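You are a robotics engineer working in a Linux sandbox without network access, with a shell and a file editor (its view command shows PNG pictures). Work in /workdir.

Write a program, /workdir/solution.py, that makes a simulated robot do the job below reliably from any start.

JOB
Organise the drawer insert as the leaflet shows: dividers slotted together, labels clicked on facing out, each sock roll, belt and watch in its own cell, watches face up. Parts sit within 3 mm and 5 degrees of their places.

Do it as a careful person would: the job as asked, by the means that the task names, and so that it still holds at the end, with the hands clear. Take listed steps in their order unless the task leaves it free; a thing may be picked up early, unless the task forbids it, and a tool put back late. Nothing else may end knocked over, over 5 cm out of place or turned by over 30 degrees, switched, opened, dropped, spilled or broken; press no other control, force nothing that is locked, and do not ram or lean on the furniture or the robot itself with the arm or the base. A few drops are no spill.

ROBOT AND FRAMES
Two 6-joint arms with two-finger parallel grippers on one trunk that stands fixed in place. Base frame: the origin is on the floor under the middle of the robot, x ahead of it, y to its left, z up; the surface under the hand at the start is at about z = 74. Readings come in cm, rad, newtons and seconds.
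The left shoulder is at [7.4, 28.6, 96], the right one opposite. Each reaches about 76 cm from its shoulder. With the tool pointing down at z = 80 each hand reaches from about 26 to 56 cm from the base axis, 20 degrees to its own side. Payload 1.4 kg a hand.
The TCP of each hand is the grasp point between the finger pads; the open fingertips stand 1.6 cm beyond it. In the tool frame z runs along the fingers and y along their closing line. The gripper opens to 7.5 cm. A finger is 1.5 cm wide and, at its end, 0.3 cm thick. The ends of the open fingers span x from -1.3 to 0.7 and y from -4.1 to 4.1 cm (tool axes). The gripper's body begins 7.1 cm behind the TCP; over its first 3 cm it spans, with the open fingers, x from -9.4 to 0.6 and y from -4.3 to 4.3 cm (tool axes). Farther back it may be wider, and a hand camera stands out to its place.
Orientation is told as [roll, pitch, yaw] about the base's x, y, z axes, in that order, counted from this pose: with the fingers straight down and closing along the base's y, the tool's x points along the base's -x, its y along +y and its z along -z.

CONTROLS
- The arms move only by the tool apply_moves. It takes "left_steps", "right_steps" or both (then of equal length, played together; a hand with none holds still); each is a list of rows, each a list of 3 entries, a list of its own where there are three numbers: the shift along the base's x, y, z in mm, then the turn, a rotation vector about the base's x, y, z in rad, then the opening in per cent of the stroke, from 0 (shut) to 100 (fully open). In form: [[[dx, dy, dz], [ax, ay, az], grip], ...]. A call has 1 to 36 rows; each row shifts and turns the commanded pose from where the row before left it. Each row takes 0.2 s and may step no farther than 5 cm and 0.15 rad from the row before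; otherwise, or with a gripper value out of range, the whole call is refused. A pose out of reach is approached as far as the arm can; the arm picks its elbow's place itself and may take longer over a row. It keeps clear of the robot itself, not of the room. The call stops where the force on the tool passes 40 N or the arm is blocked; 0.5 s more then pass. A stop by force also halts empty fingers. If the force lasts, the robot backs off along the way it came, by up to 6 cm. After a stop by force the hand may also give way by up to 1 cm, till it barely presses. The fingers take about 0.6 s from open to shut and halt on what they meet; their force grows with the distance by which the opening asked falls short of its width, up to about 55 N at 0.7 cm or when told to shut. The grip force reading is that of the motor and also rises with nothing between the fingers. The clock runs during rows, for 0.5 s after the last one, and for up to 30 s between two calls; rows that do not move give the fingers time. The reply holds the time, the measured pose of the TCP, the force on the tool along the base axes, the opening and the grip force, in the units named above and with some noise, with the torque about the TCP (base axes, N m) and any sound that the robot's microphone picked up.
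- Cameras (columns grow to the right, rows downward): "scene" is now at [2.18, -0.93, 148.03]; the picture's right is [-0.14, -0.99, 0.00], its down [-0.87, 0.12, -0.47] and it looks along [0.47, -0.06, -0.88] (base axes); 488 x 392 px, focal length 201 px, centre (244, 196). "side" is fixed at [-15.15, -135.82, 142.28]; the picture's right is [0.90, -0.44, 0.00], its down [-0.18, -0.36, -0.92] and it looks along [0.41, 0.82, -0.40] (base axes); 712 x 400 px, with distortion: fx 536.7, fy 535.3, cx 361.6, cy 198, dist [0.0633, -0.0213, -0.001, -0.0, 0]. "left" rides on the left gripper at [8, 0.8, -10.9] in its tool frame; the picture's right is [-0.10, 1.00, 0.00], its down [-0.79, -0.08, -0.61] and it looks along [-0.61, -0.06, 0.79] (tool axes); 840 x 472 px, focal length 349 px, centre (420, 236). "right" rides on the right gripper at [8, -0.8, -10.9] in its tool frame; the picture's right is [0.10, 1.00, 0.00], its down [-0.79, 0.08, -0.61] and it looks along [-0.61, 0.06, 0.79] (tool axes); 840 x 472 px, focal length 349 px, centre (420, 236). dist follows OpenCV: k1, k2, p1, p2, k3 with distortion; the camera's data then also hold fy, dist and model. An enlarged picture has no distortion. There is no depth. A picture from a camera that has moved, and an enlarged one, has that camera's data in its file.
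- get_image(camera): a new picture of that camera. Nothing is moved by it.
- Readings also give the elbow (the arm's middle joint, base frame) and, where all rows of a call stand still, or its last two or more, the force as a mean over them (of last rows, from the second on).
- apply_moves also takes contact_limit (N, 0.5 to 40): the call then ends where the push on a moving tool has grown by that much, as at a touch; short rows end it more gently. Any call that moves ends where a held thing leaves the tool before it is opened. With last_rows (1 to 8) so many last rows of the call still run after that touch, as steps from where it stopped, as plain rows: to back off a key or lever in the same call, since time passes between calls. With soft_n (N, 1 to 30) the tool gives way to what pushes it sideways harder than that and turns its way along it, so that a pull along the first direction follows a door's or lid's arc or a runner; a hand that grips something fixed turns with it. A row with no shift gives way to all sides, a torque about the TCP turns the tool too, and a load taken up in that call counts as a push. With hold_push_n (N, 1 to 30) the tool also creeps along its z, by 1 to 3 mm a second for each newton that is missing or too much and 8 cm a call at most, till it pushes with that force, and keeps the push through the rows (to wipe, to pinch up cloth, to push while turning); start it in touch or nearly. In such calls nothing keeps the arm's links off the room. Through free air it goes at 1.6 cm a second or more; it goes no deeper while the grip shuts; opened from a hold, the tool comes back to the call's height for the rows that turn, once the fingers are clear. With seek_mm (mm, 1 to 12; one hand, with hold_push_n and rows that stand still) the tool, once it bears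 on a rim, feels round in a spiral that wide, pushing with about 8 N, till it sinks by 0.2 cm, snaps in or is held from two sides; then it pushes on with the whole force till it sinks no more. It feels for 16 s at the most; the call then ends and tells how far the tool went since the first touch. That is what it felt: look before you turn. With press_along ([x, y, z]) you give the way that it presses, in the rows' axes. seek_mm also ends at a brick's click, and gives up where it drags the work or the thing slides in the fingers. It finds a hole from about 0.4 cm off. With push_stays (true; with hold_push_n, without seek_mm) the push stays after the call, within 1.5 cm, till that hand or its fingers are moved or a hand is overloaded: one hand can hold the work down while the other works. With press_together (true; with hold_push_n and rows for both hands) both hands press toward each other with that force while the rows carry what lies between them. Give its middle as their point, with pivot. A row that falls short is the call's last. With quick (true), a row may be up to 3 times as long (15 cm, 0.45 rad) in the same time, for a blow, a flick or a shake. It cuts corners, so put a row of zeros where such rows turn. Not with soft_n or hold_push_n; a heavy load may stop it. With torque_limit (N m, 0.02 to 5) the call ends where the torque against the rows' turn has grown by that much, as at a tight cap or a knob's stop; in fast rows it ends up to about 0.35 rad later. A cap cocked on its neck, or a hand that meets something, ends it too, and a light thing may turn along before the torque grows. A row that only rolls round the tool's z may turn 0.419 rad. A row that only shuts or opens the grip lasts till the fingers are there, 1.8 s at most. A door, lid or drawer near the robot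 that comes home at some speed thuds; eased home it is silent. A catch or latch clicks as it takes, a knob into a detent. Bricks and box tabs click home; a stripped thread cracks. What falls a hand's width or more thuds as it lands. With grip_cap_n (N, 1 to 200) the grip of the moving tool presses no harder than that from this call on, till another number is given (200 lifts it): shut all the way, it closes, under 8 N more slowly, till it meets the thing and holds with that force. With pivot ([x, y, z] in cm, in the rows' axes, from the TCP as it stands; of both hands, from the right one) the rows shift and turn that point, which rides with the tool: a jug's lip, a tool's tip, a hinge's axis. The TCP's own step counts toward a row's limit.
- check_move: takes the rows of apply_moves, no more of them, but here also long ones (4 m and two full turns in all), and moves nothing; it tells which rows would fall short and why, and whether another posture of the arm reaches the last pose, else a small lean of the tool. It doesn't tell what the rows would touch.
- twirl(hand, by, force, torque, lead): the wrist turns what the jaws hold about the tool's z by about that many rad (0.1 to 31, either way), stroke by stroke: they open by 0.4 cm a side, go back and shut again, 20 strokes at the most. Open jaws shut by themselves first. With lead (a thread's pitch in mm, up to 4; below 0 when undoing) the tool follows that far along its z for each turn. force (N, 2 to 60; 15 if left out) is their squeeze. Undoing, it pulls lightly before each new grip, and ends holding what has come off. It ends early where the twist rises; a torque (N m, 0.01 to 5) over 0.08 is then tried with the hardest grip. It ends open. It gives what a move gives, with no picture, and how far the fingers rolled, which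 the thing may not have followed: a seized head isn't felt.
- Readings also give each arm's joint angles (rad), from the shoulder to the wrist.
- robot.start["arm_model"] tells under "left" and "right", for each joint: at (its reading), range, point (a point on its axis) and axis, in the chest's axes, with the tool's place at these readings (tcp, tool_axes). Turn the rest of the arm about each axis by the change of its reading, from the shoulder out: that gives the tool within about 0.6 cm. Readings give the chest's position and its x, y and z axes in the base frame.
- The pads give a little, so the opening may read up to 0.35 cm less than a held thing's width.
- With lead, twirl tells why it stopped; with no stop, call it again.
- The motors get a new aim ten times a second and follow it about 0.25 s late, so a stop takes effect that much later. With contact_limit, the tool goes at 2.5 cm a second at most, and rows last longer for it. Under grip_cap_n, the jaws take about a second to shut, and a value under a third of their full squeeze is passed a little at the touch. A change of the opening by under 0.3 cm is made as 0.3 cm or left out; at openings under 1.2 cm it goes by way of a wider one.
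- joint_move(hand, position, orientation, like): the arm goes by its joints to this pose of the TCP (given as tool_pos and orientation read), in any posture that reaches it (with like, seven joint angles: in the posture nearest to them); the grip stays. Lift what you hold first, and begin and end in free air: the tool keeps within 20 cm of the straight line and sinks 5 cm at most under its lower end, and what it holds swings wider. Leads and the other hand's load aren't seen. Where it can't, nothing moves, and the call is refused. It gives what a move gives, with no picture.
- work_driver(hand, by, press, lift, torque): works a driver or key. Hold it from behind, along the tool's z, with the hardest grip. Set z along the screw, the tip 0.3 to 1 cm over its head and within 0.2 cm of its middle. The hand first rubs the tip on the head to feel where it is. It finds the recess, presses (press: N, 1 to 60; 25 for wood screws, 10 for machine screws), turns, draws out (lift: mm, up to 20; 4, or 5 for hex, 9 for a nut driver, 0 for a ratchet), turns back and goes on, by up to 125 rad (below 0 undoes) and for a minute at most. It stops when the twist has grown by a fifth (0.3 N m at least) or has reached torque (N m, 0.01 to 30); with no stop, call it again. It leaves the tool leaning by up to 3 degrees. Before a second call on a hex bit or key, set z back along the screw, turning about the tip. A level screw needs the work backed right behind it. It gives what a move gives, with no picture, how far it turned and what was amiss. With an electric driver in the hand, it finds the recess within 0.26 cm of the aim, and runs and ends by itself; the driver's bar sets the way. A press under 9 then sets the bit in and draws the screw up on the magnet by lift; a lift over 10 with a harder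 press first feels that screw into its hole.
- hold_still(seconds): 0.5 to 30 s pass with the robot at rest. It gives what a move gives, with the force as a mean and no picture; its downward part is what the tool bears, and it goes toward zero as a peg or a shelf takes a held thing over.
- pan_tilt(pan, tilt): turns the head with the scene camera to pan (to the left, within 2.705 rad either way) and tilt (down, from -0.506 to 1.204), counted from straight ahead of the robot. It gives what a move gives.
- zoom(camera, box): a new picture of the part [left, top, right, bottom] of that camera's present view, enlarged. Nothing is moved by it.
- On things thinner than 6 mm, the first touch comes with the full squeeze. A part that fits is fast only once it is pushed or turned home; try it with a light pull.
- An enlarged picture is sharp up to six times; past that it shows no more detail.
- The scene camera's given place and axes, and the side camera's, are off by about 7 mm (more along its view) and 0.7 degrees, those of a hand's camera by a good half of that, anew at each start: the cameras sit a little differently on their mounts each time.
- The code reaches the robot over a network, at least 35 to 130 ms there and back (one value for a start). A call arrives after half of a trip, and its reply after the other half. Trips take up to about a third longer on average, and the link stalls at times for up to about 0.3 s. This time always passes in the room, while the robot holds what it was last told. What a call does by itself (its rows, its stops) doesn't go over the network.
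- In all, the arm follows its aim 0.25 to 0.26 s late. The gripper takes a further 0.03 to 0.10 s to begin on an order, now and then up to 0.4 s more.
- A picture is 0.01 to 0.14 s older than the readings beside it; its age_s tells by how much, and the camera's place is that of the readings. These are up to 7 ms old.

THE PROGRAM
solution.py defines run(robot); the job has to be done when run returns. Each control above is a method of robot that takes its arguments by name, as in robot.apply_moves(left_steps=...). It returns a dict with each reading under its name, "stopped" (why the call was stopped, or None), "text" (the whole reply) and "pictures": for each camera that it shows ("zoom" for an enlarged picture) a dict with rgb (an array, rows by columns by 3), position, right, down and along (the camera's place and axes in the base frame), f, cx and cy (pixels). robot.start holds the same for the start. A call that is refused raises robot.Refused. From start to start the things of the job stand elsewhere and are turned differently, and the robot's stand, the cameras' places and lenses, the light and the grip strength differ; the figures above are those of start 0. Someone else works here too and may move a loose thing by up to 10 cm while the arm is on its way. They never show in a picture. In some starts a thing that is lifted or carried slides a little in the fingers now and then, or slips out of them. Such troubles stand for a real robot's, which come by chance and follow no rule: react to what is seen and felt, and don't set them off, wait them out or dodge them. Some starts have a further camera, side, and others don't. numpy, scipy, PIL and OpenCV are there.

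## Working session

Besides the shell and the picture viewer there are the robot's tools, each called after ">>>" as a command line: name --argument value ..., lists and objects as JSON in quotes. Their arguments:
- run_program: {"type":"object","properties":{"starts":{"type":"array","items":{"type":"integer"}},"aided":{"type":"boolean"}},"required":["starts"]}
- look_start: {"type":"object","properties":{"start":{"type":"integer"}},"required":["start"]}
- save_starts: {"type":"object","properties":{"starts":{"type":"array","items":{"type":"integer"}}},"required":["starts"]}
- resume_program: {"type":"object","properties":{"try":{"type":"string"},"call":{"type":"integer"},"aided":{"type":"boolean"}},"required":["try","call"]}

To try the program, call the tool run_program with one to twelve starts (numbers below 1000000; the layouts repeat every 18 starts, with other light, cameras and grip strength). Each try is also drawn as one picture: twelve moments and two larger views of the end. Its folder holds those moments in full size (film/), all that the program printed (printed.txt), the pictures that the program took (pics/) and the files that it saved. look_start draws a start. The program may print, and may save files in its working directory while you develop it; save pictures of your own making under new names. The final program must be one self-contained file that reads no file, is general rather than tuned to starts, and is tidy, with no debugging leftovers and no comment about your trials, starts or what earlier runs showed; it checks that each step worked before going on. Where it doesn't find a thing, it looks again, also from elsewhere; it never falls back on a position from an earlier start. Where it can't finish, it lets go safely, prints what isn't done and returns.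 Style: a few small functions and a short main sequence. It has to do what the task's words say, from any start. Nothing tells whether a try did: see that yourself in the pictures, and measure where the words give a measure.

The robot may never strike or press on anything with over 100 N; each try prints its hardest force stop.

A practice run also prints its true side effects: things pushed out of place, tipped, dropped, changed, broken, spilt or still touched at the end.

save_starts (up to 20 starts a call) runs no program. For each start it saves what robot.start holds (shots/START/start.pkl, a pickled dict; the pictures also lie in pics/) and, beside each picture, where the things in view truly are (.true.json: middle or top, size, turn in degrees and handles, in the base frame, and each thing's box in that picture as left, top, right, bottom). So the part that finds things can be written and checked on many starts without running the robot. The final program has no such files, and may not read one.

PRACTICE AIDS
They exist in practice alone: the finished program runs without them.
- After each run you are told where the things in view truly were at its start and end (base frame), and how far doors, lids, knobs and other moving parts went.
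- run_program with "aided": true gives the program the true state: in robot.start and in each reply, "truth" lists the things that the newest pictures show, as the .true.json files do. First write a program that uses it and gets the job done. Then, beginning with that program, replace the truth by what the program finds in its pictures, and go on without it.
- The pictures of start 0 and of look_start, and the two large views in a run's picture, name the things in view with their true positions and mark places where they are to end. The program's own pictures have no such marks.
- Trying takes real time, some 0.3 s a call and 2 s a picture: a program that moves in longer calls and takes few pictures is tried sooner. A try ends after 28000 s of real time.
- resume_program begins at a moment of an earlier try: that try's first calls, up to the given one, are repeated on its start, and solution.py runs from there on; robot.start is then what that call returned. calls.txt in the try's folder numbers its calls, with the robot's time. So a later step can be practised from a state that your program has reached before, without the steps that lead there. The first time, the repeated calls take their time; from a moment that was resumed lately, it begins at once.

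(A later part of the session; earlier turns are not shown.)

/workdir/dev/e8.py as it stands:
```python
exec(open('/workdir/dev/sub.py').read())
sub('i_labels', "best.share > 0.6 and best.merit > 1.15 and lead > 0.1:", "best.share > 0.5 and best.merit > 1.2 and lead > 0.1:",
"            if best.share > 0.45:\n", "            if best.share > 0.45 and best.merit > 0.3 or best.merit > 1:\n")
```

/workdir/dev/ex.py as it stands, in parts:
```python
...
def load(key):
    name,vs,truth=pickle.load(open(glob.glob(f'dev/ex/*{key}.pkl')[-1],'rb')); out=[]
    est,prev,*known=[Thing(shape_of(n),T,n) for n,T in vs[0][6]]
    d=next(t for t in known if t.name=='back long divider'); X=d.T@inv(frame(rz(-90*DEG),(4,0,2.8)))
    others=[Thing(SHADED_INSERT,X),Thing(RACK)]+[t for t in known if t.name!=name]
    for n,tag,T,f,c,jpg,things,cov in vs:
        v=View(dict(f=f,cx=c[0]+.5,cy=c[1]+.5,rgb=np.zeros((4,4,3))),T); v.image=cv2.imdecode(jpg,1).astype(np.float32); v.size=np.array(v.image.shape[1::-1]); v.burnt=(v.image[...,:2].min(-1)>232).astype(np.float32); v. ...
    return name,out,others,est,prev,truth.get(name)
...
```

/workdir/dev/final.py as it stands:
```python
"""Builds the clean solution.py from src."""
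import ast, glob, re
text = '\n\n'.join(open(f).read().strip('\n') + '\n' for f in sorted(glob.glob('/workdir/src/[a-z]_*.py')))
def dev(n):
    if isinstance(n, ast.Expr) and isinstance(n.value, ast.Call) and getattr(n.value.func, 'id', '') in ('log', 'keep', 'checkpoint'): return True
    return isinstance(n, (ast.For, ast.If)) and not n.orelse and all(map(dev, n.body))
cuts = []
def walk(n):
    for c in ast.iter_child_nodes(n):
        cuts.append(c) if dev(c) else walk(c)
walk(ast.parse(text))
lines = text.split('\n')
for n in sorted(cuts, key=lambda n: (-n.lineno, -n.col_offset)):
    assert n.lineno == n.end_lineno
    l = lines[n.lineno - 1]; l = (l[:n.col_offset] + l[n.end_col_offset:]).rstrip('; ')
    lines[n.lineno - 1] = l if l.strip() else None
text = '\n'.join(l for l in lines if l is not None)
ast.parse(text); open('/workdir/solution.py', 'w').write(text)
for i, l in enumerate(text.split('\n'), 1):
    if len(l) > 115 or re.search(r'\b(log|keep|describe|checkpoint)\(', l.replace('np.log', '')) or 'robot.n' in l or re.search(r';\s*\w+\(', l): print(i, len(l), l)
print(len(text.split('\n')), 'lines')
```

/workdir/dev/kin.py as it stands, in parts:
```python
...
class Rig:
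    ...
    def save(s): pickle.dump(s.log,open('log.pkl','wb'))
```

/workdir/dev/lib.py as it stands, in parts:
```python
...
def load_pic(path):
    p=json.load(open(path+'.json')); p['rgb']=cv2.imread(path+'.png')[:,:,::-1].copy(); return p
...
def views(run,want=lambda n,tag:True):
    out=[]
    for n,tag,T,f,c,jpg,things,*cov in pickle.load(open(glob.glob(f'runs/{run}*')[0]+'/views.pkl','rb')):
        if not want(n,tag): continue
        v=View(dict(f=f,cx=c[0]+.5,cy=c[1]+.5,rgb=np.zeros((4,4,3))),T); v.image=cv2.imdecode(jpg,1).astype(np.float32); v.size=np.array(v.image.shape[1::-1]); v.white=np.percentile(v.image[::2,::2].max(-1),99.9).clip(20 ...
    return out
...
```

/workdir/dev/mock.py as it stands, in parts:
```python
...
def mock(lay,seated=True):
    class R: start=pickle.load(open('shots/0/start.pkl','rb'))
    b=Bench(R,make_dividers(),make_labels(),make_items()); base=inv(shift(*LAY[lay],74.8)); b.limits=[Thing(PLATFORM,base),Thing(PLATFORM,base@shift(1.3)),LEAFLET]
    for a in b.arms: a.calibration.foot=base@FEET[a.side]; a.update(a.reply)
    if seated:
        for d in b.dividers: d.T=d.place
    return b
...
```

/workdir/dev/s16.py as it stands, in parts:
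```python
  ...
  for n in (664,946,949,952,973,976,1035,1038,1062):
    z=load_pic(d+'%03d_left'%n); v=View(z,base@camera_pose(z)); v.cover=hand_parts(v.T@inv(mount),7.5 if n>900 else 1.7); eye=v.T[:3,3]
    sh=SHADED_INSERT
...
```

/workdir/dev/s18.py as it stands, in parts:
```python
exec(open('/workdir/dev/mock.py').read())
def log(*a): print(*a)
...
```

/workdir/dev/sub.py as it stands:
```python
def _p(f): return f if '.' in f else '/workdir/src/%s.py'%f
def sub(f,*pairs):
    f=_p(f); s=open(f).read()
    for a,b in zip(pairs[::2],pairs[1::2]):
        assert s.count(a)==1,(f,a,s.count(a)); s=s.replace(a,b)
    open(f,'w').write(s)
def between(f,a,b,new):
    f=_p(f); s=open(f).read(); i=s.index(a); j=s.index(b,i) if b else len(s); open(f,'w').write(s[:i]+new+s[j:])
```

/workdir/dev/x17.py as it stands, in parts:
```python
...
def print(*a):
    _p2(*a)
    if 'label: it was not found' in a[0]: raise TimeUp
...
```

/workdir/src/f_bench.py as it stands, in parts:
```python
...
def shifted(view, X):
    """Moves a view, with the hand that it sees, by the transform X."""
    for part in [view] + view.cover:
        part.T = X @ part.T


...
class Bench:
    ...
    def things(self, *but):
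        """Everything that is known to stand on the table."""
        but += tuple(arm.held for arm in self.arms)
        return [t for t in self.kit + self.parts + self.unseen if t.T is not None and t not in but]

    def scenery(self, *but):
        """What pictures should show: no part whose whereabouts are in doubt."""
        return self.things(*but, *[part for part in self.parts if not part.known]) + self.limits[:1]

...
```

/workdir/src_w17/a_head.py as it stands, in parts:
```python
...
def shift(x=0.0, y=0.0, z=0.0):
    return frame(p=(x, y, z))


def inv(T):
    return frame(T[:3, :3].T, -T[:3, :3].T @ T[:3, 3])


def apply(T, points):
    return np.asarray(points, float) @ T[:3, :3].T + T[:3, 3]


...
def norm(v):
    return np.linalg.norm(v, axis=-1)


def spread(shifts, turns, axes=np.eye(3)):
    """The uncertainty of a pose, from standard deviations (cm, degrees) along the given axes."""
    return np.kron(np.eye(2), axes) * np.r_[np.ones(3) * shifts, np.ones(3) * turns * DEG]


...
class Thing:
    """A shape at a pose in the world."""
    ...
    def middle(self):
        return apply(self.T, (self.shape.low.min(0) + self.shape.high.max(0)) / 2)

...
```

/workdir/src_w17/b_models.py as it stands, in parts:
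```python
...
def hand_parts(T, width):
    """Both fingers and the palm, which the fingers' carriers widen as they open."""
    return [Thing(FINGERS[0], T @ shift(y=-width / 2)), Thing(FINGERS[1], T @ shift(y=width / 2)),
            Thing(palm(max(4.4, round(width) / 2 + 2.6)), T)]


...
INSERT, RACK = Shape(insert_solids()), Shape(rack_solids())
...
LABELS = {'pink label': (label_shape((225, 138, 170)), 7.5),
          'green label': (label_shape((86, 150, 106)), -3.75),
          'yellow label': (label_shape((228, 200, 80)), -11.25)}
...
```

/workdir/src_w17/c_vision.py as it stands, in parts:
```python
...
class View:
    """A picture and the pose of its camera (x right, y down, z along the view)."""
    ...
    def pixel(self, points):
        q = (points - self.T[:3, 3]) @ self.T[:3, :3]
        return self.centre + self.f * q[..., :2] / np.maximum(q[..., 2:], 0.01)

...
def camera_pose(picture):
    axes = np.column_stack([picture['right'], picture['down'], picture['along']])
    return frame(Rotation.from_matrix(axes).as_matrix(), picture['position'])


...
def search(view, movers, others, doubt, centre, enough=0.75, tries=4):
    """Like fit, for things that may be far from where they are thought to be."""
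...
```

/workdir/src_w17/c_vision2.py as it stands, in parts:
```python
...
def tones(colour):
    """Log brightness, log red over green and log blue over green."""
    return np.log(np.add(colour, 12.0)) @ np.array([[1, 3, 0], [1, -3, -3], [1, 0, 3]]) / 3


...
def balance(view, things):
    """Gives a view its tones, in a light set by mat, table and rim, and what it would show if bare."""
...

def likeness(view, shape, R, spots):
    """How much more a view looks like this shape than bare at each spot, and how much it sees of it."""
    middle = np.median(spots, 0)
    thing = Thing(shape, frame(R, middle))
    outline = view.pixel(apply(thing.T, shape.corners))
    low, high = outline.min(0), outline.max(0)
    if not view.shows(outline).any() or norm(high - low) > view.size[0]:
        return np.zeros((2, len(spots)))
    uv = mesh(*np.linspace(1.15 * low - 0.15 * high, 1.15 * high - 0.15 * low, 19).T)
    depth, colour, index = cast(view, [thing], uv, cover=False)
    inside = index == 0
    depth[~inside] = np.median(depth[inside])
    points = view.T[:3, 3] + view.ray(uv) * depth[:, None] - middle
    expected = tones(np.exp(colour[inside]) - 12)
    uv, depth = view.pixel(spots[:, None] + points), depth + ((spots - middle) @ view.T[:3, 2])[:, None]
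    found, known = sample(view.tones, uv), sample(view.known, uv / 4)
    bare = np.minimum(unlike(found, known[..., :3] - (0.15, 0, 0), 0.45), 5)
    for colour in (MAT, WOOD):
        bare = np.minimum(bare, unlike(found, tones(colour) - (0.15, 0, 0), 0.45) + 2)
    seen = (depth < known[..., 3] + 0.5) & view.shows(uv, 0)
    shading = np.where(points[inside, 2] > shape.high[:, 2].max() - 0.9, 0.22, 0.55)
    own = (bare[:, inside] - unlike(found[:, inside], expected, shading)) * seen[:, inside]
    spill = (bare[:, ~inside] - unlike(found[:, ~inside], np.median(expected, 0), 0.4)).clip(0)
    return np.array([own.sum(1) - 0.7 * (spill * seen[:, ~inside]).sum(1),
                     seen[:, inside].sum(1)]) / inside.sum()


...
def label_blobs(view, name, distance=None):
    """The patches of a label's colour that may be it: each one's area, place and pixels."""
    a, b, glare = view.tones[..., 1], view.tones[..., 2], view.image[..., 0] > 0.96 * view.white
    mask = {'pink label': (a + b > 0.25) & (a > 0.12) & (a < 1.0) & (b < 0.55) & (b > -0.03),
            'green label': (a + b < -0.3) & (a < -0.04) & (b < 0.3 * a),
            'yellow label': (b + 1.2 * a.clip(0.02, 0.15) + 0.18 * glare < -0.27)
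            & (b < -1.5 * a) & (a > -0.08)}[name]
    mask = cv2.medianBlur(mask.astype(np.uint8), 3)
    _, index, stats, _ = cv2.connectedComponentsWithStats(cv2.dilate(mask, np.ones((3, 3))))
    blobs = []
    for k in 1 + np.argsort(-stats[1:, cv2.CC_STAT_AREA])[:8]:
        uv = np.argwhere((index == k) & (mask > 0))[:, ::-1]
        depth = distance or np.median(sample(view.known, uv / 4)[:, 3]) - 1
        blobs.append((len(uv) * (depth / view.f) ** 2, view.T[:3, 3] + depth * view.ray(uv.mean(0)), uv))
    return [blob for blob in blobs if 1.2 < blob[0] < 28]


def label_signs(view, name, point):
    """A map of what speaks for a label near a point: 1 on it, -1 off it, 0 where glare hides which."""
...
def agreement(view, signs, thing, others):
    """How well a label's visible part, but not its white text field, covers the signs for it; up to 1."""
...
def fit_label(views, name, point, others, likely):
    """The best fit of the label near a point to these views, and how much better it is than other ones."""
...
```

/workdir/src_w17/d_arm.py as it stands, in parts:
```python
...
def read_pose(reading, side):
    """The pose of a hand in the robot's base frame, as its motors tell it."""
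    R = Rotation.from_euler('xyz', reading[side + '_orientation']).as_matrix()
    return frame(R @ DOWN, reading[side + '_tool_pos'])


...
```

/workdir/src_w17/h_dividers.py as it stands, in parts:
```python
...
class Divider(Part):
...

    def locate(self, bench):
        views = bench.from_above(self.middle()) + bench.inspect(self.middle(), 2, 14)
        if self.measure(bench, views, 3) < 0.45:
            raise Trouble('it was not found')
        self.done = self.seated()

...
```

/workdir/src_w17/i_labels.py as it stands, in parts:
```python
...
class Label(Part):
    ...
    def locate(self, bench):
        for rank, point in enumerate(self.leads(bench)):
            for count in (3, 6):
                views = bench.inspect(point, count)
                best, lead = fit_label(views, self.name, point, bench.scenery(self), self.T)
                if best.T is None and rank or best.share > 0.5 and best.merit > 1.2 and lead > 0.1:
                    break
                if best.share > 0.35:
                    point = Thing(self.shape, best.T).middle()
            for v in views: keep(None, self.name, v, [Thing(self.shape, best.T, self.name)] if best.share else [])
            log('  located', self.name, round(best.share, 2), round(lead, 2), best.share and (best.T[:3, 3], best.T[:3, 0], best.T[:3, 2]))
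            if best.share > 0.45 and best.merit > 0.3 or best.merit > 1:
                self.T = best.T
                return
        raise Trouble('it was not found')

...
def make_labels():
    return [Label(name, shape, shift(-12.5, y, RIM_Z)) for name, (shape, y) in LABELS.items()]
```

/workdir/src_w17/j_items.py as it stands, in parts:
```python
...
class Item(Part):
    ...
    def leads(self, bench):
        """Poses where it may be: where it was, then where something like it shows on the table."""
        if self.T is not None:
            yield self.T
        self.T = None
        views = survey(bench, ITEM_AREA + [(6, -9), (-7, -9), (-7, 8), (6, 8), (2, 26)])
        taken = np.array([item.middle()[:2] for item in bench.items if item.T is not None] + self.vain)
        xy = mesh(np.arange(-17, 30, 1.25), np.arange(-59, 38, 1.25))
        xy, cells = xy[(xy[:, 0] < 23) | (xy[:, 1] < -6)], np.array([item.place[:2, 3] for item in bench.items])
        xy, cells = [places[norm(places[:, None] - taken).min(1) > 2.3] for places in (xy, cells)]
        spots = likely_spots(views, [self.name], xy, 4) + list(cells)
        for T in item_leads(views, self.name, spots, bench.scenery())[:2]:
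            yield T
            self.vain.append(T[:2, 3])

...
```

View /workdir/dev/t.png

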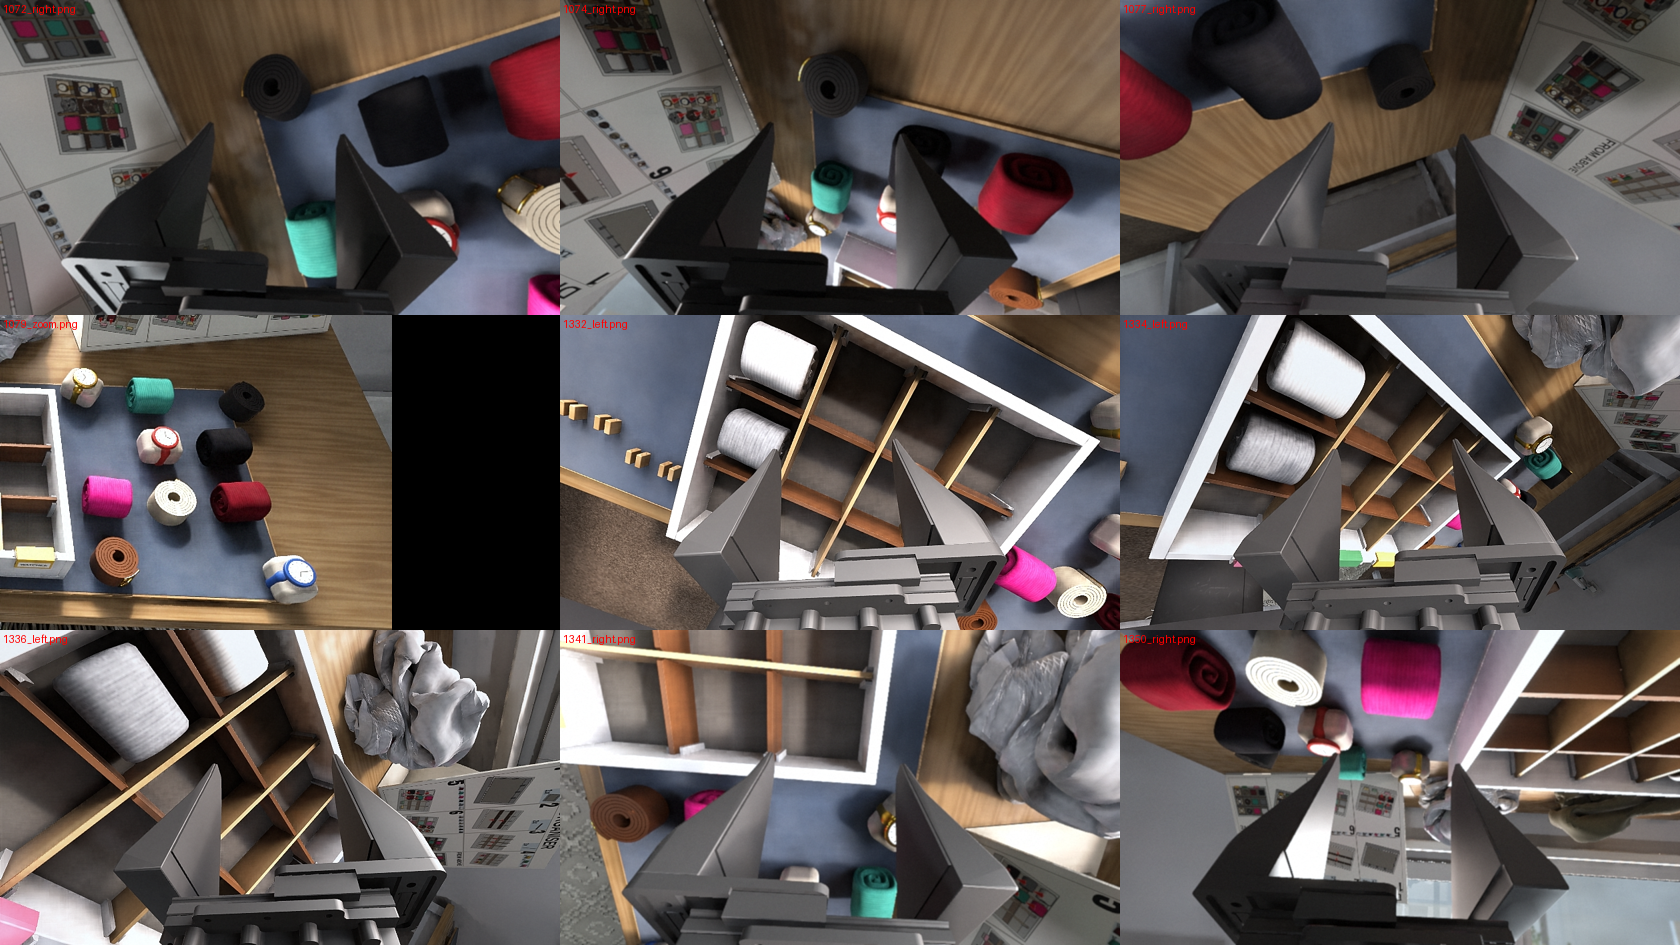

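```bash
cd /workdir; cat runs/055*/log.txt runs/051*/log.txt | grep "^  insert" | awk '{printf "%.2f\n",int($2*20)/20}' | sort | uniq -c | tr '\n' ';'; python - <<'E'
exec(open('dev/sub.py').read())
sub('j_items',"""        taken = np.array([item.middle()[:2] for item in bench.items if item.T is not None] + self.vain)
""","""        claims = [item for item in bench.items if item.T is not None and (item.known or not self.vain)]
        taken = np.array([item.middle()[:2] for item in claims] + self.vain)
""")
sub('i_labels',"""            if best.share > 0.45 and best.merit > 0.3 or best.merit > 1:
                self.T = best.T
""","""            if best.merit > 1 or best.share > 0.45 and best.merit > 0.3 and not self.mistaken(views, best.T):
                self.T = best.T
""","""    def locate(self, bench):
""",'''    def mistaken(self, views, T):
        """Whether what has been found at a pose clearly has the colour of another label."""
        found = Thing(self.shape, T)
        likeness = {name: np.mean([agreement(view, label_signs(view, name, found.middle()), found, []).clip(0)
                                   for view in views]) for name in LABELS}
        log('  likeness', self.name, np.array(list(likeness.values())))
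        return max(likeness.values()) > likeness[self.name] + 0.3

    def locate(self, bench):
''')
E
cat > dev/s19.py <<'E'
exec(open('/workdir/dev/mock.py').read())
L={l.name:l for l in make_labels()}
if sys.argv[1]=='a':
  res=[]
  def log(*a):
    if a[0]=='  likeness': res.append(a[1:])
  for r in sorted(glob.glob('runs/055_start*')):
    vs=views(r[5:],lambda n,t:t in L)
    for k,g in itertools.groupby(vs,lambda v:(v.n,v.tag)):
        g=list(g)
        if not g[0].things: continue
        g=[balance(v,[Thing(INSERT),Thing(RACK)]) for v in g]
        m=L[k[1]].mistaken(g,vs[[(v.n,v.tag) for v in vs].index(k)].things[0][1]); print(r[-3:],k[1][0],int(m),res[-1][1],end='; ',flush=True)
else:
  def log(*a): print(*a)
  d='runs/058_start221/pics/'; base=shift(-45.5,-11,-74.8)
  st=pickle.load(open('shots/0/start.pkl','rb')); mount=inv(read_pose(st,'left'))@camera_pose(st['pictures']['left'])
  vs=[]
  for n in (551,553,556):
    z=load_pic(d+'%03d_left'%n); v=View(z,base@camera_pose(z)); v.cover=hand_parts(v.T@inv(mount),7.5); eye=v.T[:3,3]
    r=[Thing(INSERT),Thing(RACK)]; s=search(v,r,[],spread(1.5,4),eye,.65,10)[0]; shifted(v,inv(r[0].T)); print(s); vs.append(balance(v,[Thing(INSERT),Thing(RACK)]))
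  p=max(label_blobs(vs[0],'yellow label'),key=lambda b:b[0])[1]
  for n in ('yellow label','green label'):
    best,lead=fit_label(vs,n,p,[Thing(INSERT),Thing(RACK)],None); print(n,best[:2],best.T is not None and L[n].mistaken(vs,best.T))
E
timeout 150 python dev/s19.py a > dev/o1.txt 2>&1 & timeout 150 python dev/s19.py b > dev/o2.txt 2>&1; wait; cat dev/o1.txt; echo; cat dev/o2.txt; grep -n "^def label_blobs" -A30 src/c_vision2.py
```

```text
      3 0.55;     11 0.65;     26 0.70;    146 0.75;    619 0.80;    433 0.85;     72 0.90;     31 0.95;      3 1.00;197 p 0 [0.47 0.   0.  ]; 197 p 0 [0.94 0.   0.  ]; 197 p 0 [0.92 0.   0.  ]; 197 p 0 [0.85 0.   0.  ]; 197 p 0 [0.55 0.   0.  ]; 197 g 0 [0.   0.92 0.  ]; 197 g 0 [0.   0.87 0.  ]; 197 y 0 [0.   0.23 0.51]; 197 y 0 [0.   0.   0.19]; 199 p 0 [0.77 0.   0.  ]; 199 p 0 [0.81 0.   0.  ]; 199 p 0 [0.45 0.   0.  ]; 199 p 0 [0.31 0.   0.  ]; 199 g 0 [0.   0.94 0.  ]; 199 g 0 [0.   0.58 0.  ]; 199 y 0 [0.   0.13 0.39]; 199 y 0 [0.   0.   0.31]; 204 p 0 [0.87 0.   0.  ]; 204 p 0 [0.92 0.   0.  ]; 204 p 0 [0.9 0.  0. ]; 204 g 0 [0.   0.94 0.  ]; 204 g 0 [0.   0.91 0.  ]; 204 y 0 [0.   0.   0.87]; 204 y 0 [0.   0.   0.59]; 205 p 0 [0.89 0.   0.  ]; 205 p 0 [0.91 0.   0.  ]; 205 p 0 [0.88 0.   0.  ]; 205 g 0 [0.   0.95 0.  ]; 205 g 0 [0.   0.94 0.  ]; 205 g 0 [0.   0.88 0.  ]; 205 y 0 [0.   0.   0.62]; 205 y 0 [0.   0.   0.93]; 205 y 0 [0.   0.11 0.85]; 206 p 0 [0.9 0.  0. ]; 206 p 0 [0.91 0.   0.  ]; 206 p 0 [0.9 0.  0. ]; 206 g 0 [0.   0.94 0.  ]; 206 g 0 [0.   0.93 0.  ]; 206 g 0 [0.   0.93 0.  ]; 206 y 0 [0.  0.  0.6]; 206 y 0 [0.   0.   0.54]; 206 y 0 [0.   0.   0.92]; 206 y 0 [0.   0.   0.92]; 206 y 0 [0.   0.   0.92]; 207 p 0 [0.9 0.  0. ]; 207 p 0 [0.9 0.  0. ]; 207 g 0 [0.   0.94 0.  ]; 207 g 0 [0.   0.91 0.  ]; 207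 g 0 [0.   0.93 0.  ]; 207 y 0 [0.   0.   0.82]; 208 p 0 [0.73 0.   0.  ]; 208 p 0 [0.88 0.   0.  ]; 208 p 0 [0.58 0.   0.  ]; 208 g 0 [0.  0.9 0. ]; 208 g 0 [0.   0.91 0.  ]; 208 y 0 [0.   0.46 0.36]; 209 p 0 [0.84 0.   0.  ]; 209 p 0 [0.87 0.   0.  ]; 209 p 0 [0.63 0.   0.  ]; 209 g 0 [0.   0.92 0.  ]; 209 g 0 [0.  0.9 0. ]; 209 g 0 [0.   0.61 0.  ]; 209 y 0 [0.   0.   0.83]; 209 y 0 [0.   0.   0.88]; 209 y 0 [0.  0.  0.6]; 210 p 0 [0.9 0.  0. ]; 210 p 0 [0.89 0.   0.  ]; 210 p 0 [0.77 0.   0.  ]; 210 g 0 [0.   0.86 0.  ]; 210 g 0 [0.   0.93 0.  ]; 210 g 0 [0.   0.81 0.  ]; 210 y 0 [0.   0.   0.94]; 210 y 0 [0.   0.   0.94]; 210 y 0 [0.   0.07 0.58]; 211 p 0 [0.88 0.   0.  ]; 211 p 0 [0.85 0.   0.  ]; 211 g 0 [0.   0.95 0.  ]; 211 g 0 [0.   0.93 0.  ]; 211 g 0 [0.   0.96 0.  ]; 211 y 0 [0.   0.   0.92]; 212 p 0 [0.83 0.   0.  ]; 212 p 0 [0.87 0.   0.  ]; 212 g 0 [0.   0.88 0.  ]; 212 g 0 [0.   0.94 0.  ]; 212 g 0 [0.  0.9 0. ]; 212 y 0 [0.   0.   0.87]; 215 p 0 [0.77 0.   0.  ]; 215 p 0 [0.85 0.   0.  ]; 215 p 0 [0.88 0.   0.  ]; 215 p 0 [0.87 0.   0.  ]; 215 p 0 [0.76 0.   0.  ]; 215 g 0 [0.   0.94 0.  ]; 215 g 0 [0.   0.86 0.  ]; 215 y 0 [0.   0.   0.68]; 215 y 0 [0.   0.   0.59]; 
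0.830085971397387
0.7058258714377919
0.6961020011493453
   fit_label 1.87
  likeness yellow label [0.   0.16 0.88]
yellow label (np.float64(1.865601957049444), np.float64(0.9176214965260697)) False
   fit_label 1.06
  likeness green label [0.   0.62 0.51]
green label (np.float64(1.0624015495861068), np.float64(0.7064688689818246)) False
244:def label_blobs(view, name, distance=None):
245-    """The patches of a label's colour that may be it: each one's area, place and pixels."""
246-    a, b, glare = view.tones[..., 1], view.tones[..., 2], view.image[..., 0] > 0.96 * view.white
247-    mask = {'pink label': (a + b > 0.25) & (a > 0.12) & (a < 1.0) & (b < 0.55) & (b > -0.03),
248-            'green label': (a + b < -0.3) & (a < -0.04) & (b < 0.3 * a),
249-            'yellow label': (b + 1.2 * a.clip(0.02, 0.15) + 0.18 * glare < -0.27)
250-            & (b < -1.5 * a) & (a > -0.08)}[name]
251-    mask = cv2.medianBlur(mask.astype(np.uint8), 3)
252-    _, index, stats, _ = cv2.connectedComponentsWithStats(cv2.dilate(mask, np.ones((3, 3))))
253-    blobs = []
254-    for k in 1 + np.argsort(-stats[1:, cv2.CC_STAT_AREA])[:8]:
255-        uv = np.argwhere((index == k) & (mask > 0))[:, ::-1]
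256-        depth = distance or np.median(sample(view.known, uv / 4)[:, 3]) - 1
257-        blobs.append((len(uv) * (depth / view.f) ** 2, view.T[:3, 3] + depth * view.ray(uv.mean(0)), uv))
258-    return [blob for blob in blobs if 1.2 < blob[0] < 28]
259-
260-
261-def label_signs(view, name, point):
262-    """A map of what speaks for a label near a point: 1 on it, -1 off it, 0 where glare hides which."""
263-    near = 4 * view.f / norm(point - view.T[:3, 3])
264-    own = np.zeros(view.burnt.shape, bool)
265-    for *_, uv in label_blobs(view, name, apply(inv(view.T), point)[2]):
266-        own[uv[:, 1], uv[:, 0]] = norm(uv.mean(0) - view.pixel(point)) < near
267-
268-    def joined(more):
269-        index = cv2.connectedComponents(cv2.dilate(np.uint8(own | more), np.ones((5, 5))))[1]
270-        return (own | more) & np.isin(index, np.unique(index[own]))
271-
272-    strongest = np.argsort(LABELS[name][0].solids[0][1])[1:]
273-    burnt = view.image[..., strongest].min(-1) > 0.92 * view.white
274-    mat = cv2.erode(np.uint8(norm(view.known[..., :3] - tones(MAT)) < 0.01), np.ones((3, 3)))
```

```bash
cd /workdir; cp src_w17/i_labels.py src/i_labels.py; cat > dev/s20.py <<'E'
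exec(open('/workdir/dev/mock.py').read())
out=[]
for r in sorted(glob.glob('runs/%s_start*'%sys.argv[1])):
    for v in views(r[5:],lambda n,t:t in ('green label','yellow label')):
        if not v.things: continue
        p=Thing(LABELS[v.tag][0],v.things[0][1]).middle(); w=balance(v,[Thing(INSERT),Thing(RACK)])
        for area,_,uv in label_blobs(w,'green label',apply(inv(w.T),p)[2]):
            if norm(uv.mean(0)-w.pixel(p))<3*w.f/norm(p-w.T[:3,3]): out.append((v.tag[0]=='g',*np.median(w.tones[uv[:,1],uv[:,0]][:,1:3],0),area))
np.save('dev/s20_%s.npy'%sys.argv[1],np.array(out))
E
(timeout 100 python dev/s20.py 055; timeout 100 python dev/s20.py 042) & timeout 100 python dev/s20.py 051; timeout 100 python dev/s20.py 050; wait; python - <<'E'
import numpy as np,glob
np.set_printoptions(precision=2,suppress=True,linewidth=170)
X=np.vstack([np.load(f) for f in glob.glob('/workdir/dev/s20_*.npy')]); G=X[X[:,0]>0]; Y=X[X[:,0]==0]
print(len(G),len(Y))
for Z in G,Y: print(np.percentile(np.c_[Z[:,1:3],Z[:,2]/Z[:,1]],[0,1,5,50,95,99,100],axis=0).T)
print(G[np.argsort(-G[:,2]/G[:,1])[:8]].T[1:]); print(Y[np.argsort(Y[:,2]/Y[:,1])[:8]].T[1:])
E
```

```text
368 71
[[-0.66 -0.61 -0.59 -0.49 -0.34 -0.27 -0.2 ]
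 [-0.48 -0.43 -0.38 -0.3  -0.21 -0.17 -0.15]
 [ 0.44  0.5   0.54  0.62  0.75  0.89  1.01]]
[[-0.13 -0.12 -0.1  -0.06 -0.04 -0.04 -0.04]
 [-0.88 -0.84 -0.78 -0.49 -0.29 -0.27 -0.27]
 [ 3.16  3.44  4.15  7.9  15.7  18.97 21.66]]
[[-0.33 -0.4  -0.3  -0.27 -0.26 -0.39 -0.42 -0.35]
 [-0.34 -0.37 -0.27 -0.25 -0.23 -0.33 -0.35 -0.29]
 [ 8.6  12.43 10.67  1.99 11.91 11.21 10.24 12.4 ]]
[[-0.08 -0.09 -0.07 -0.12 -0.13 -0.09 -0.11 -0.06]
 [-0.27 -0.33 -0.28 -0.49 -0.57 -0.39 -0.48 -0.27]
 [ 3.29  5.66  1.48  4.64  7.54  8.48  6.21  3.67]]
```

```bash
cd /workdir; python - <<'E'
exec(open('dev/sub.py').read())
sub('c_vision2',"(a + b < -0.3) & (a < -0.04) & (b < 0.3 * a)","(a + b < -0.3) & (b > 2 * a) & (b < 0.3 * a)")
E
mkdir -p dev/old20; mv dev/s20_*.npy dev/old20/; timeout 100 python dev/s20.py 055 & timeout 100 python dev/s20.py 051; wait; python - <<'E'
import numpy as np
for r in ('055','051'):
    for d in ('dev/old20','dev'):
        X=np.load(f'/workdir/{d}/s20_{r}.npy'); g=X[:,0]>0; print(r,d,g.sum(),X[g,3].sum().round(),(~g).sum())
E
python dev/final.py; python dev/unused.py | grep -v "^slack\|^goals\|^review"; cp solution.py final_v7.py; rm -rf src_w18; cp -r src src_w18; diff final_v6.py final_v7.py
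```

```text
055 dev/old20 93 983.0 17
055 dev 93 976.0 0
051 dev/old20 90 948.0 19
051 dev 90 937.0 0
2329 lines
long fit 35
long plan_move 37
long bring 35
long slot_divider 41
hang_label 1885 {'bench'}
click_label 1890 {'bench'}
unused def run
stops 1453 {'bench'}
refuges 1456 {'bench'}
look_around 1460 {'spot', 'bench'}
vantage 1464 {'arm'}
colour_test 1468 {'others', 'views'}
undefined set()
726c726
<             'green label': (a + b < -0.3) & (a < -0.04) & (b < 0.3 * a),
---
>             'green label': (a + b < -0.3) & (b > 2 * a) & (b < 0.3 * a),
1324,1328c1324,1327
<     def follow_insert(self):
<         """Measures the insert again; if it has been shifted, its places and contents go along."""
<         riders = [t for t in self.things(self.rack, UNSEEN) if self.on_insert(t.T)]
<         view, others = self.enlarged(self.head, self.insert.middle(), 56), self.scenery(*riders)
<         centre, near, far = self.insert.T[:3, 3], copies(riders), copies(riders)
---
>     def displacement(self, group, point):
>         """How things that move as one have been shifted, from the head's view of a point; None if not."""
>         view, others = self.enlarged(self.head, point, 56), self.scenery(*group)
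>         centre, near, far = self.insert.T[:3, 3], copies(group), copies(group)
1330,1331c1329,1330
<         if share < 0.5:
<             better = search(view, far, others, spread([4, 4, 0], [0, 0, 10]), centre, 0.6)[0]
---
>         if share < 0.68:
>             better = search(view, far, others, spread([4, 4, 0], [0, 0, 10]), centre, 0.62)[0]
1333,1340c1332,1349
<         X = near[0].T @ inv(self.insert.T)
<         if share > 0.5 and norm(apply(X, INSERT.corners) - INSERT.corners).max() > 0.2:
<             for thing in riders:
<                 thing.T = X @ thing.T
<             for part in self.parts:
<                 part.place = X @ part.place
<             return X
<         return np.eye(4)
---
>         X = near[0].T @ inv(group[0].T)
>         return X if share > 0.5 and norm(apply(X, INSERT.corners) - INSERT.corners).max() > 0.2 else None
> 
>     def follow_insert(self):
>         """Measures the insert again; it may have been shifted with its contents, or with the whole mat."""
>         riders = [t for t in self.things(self.rack, UNSEEN) if self.on_insert(t.T)]
>         X = self.displacement(riders, self.insert.middle())
>         if X is None:
>             return np.eye(4)
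>         for thing in riders:
>             thing.T = X @ thing.T
>         for part in self.parts:
>             part.place = X @ part.place
>         slid = self.displacement([self.rack], (2, 22, 0))
>         if slid is not None:
>             for thing in self.things(UNSEEN, *riders):
>                 thing.T = slid @ thing.T
>         return X
2160c2169,2170
<         taken = np.array([item.middle()[:2] for item in bench.items if item.T is not None] + self.vain)
---
>         claims = [item for item in bench.items if item.T is not None and (item.known or not self.vain)]
>         taken = np.array([item.middle()[:2] for item in claims] + self.vain)
```

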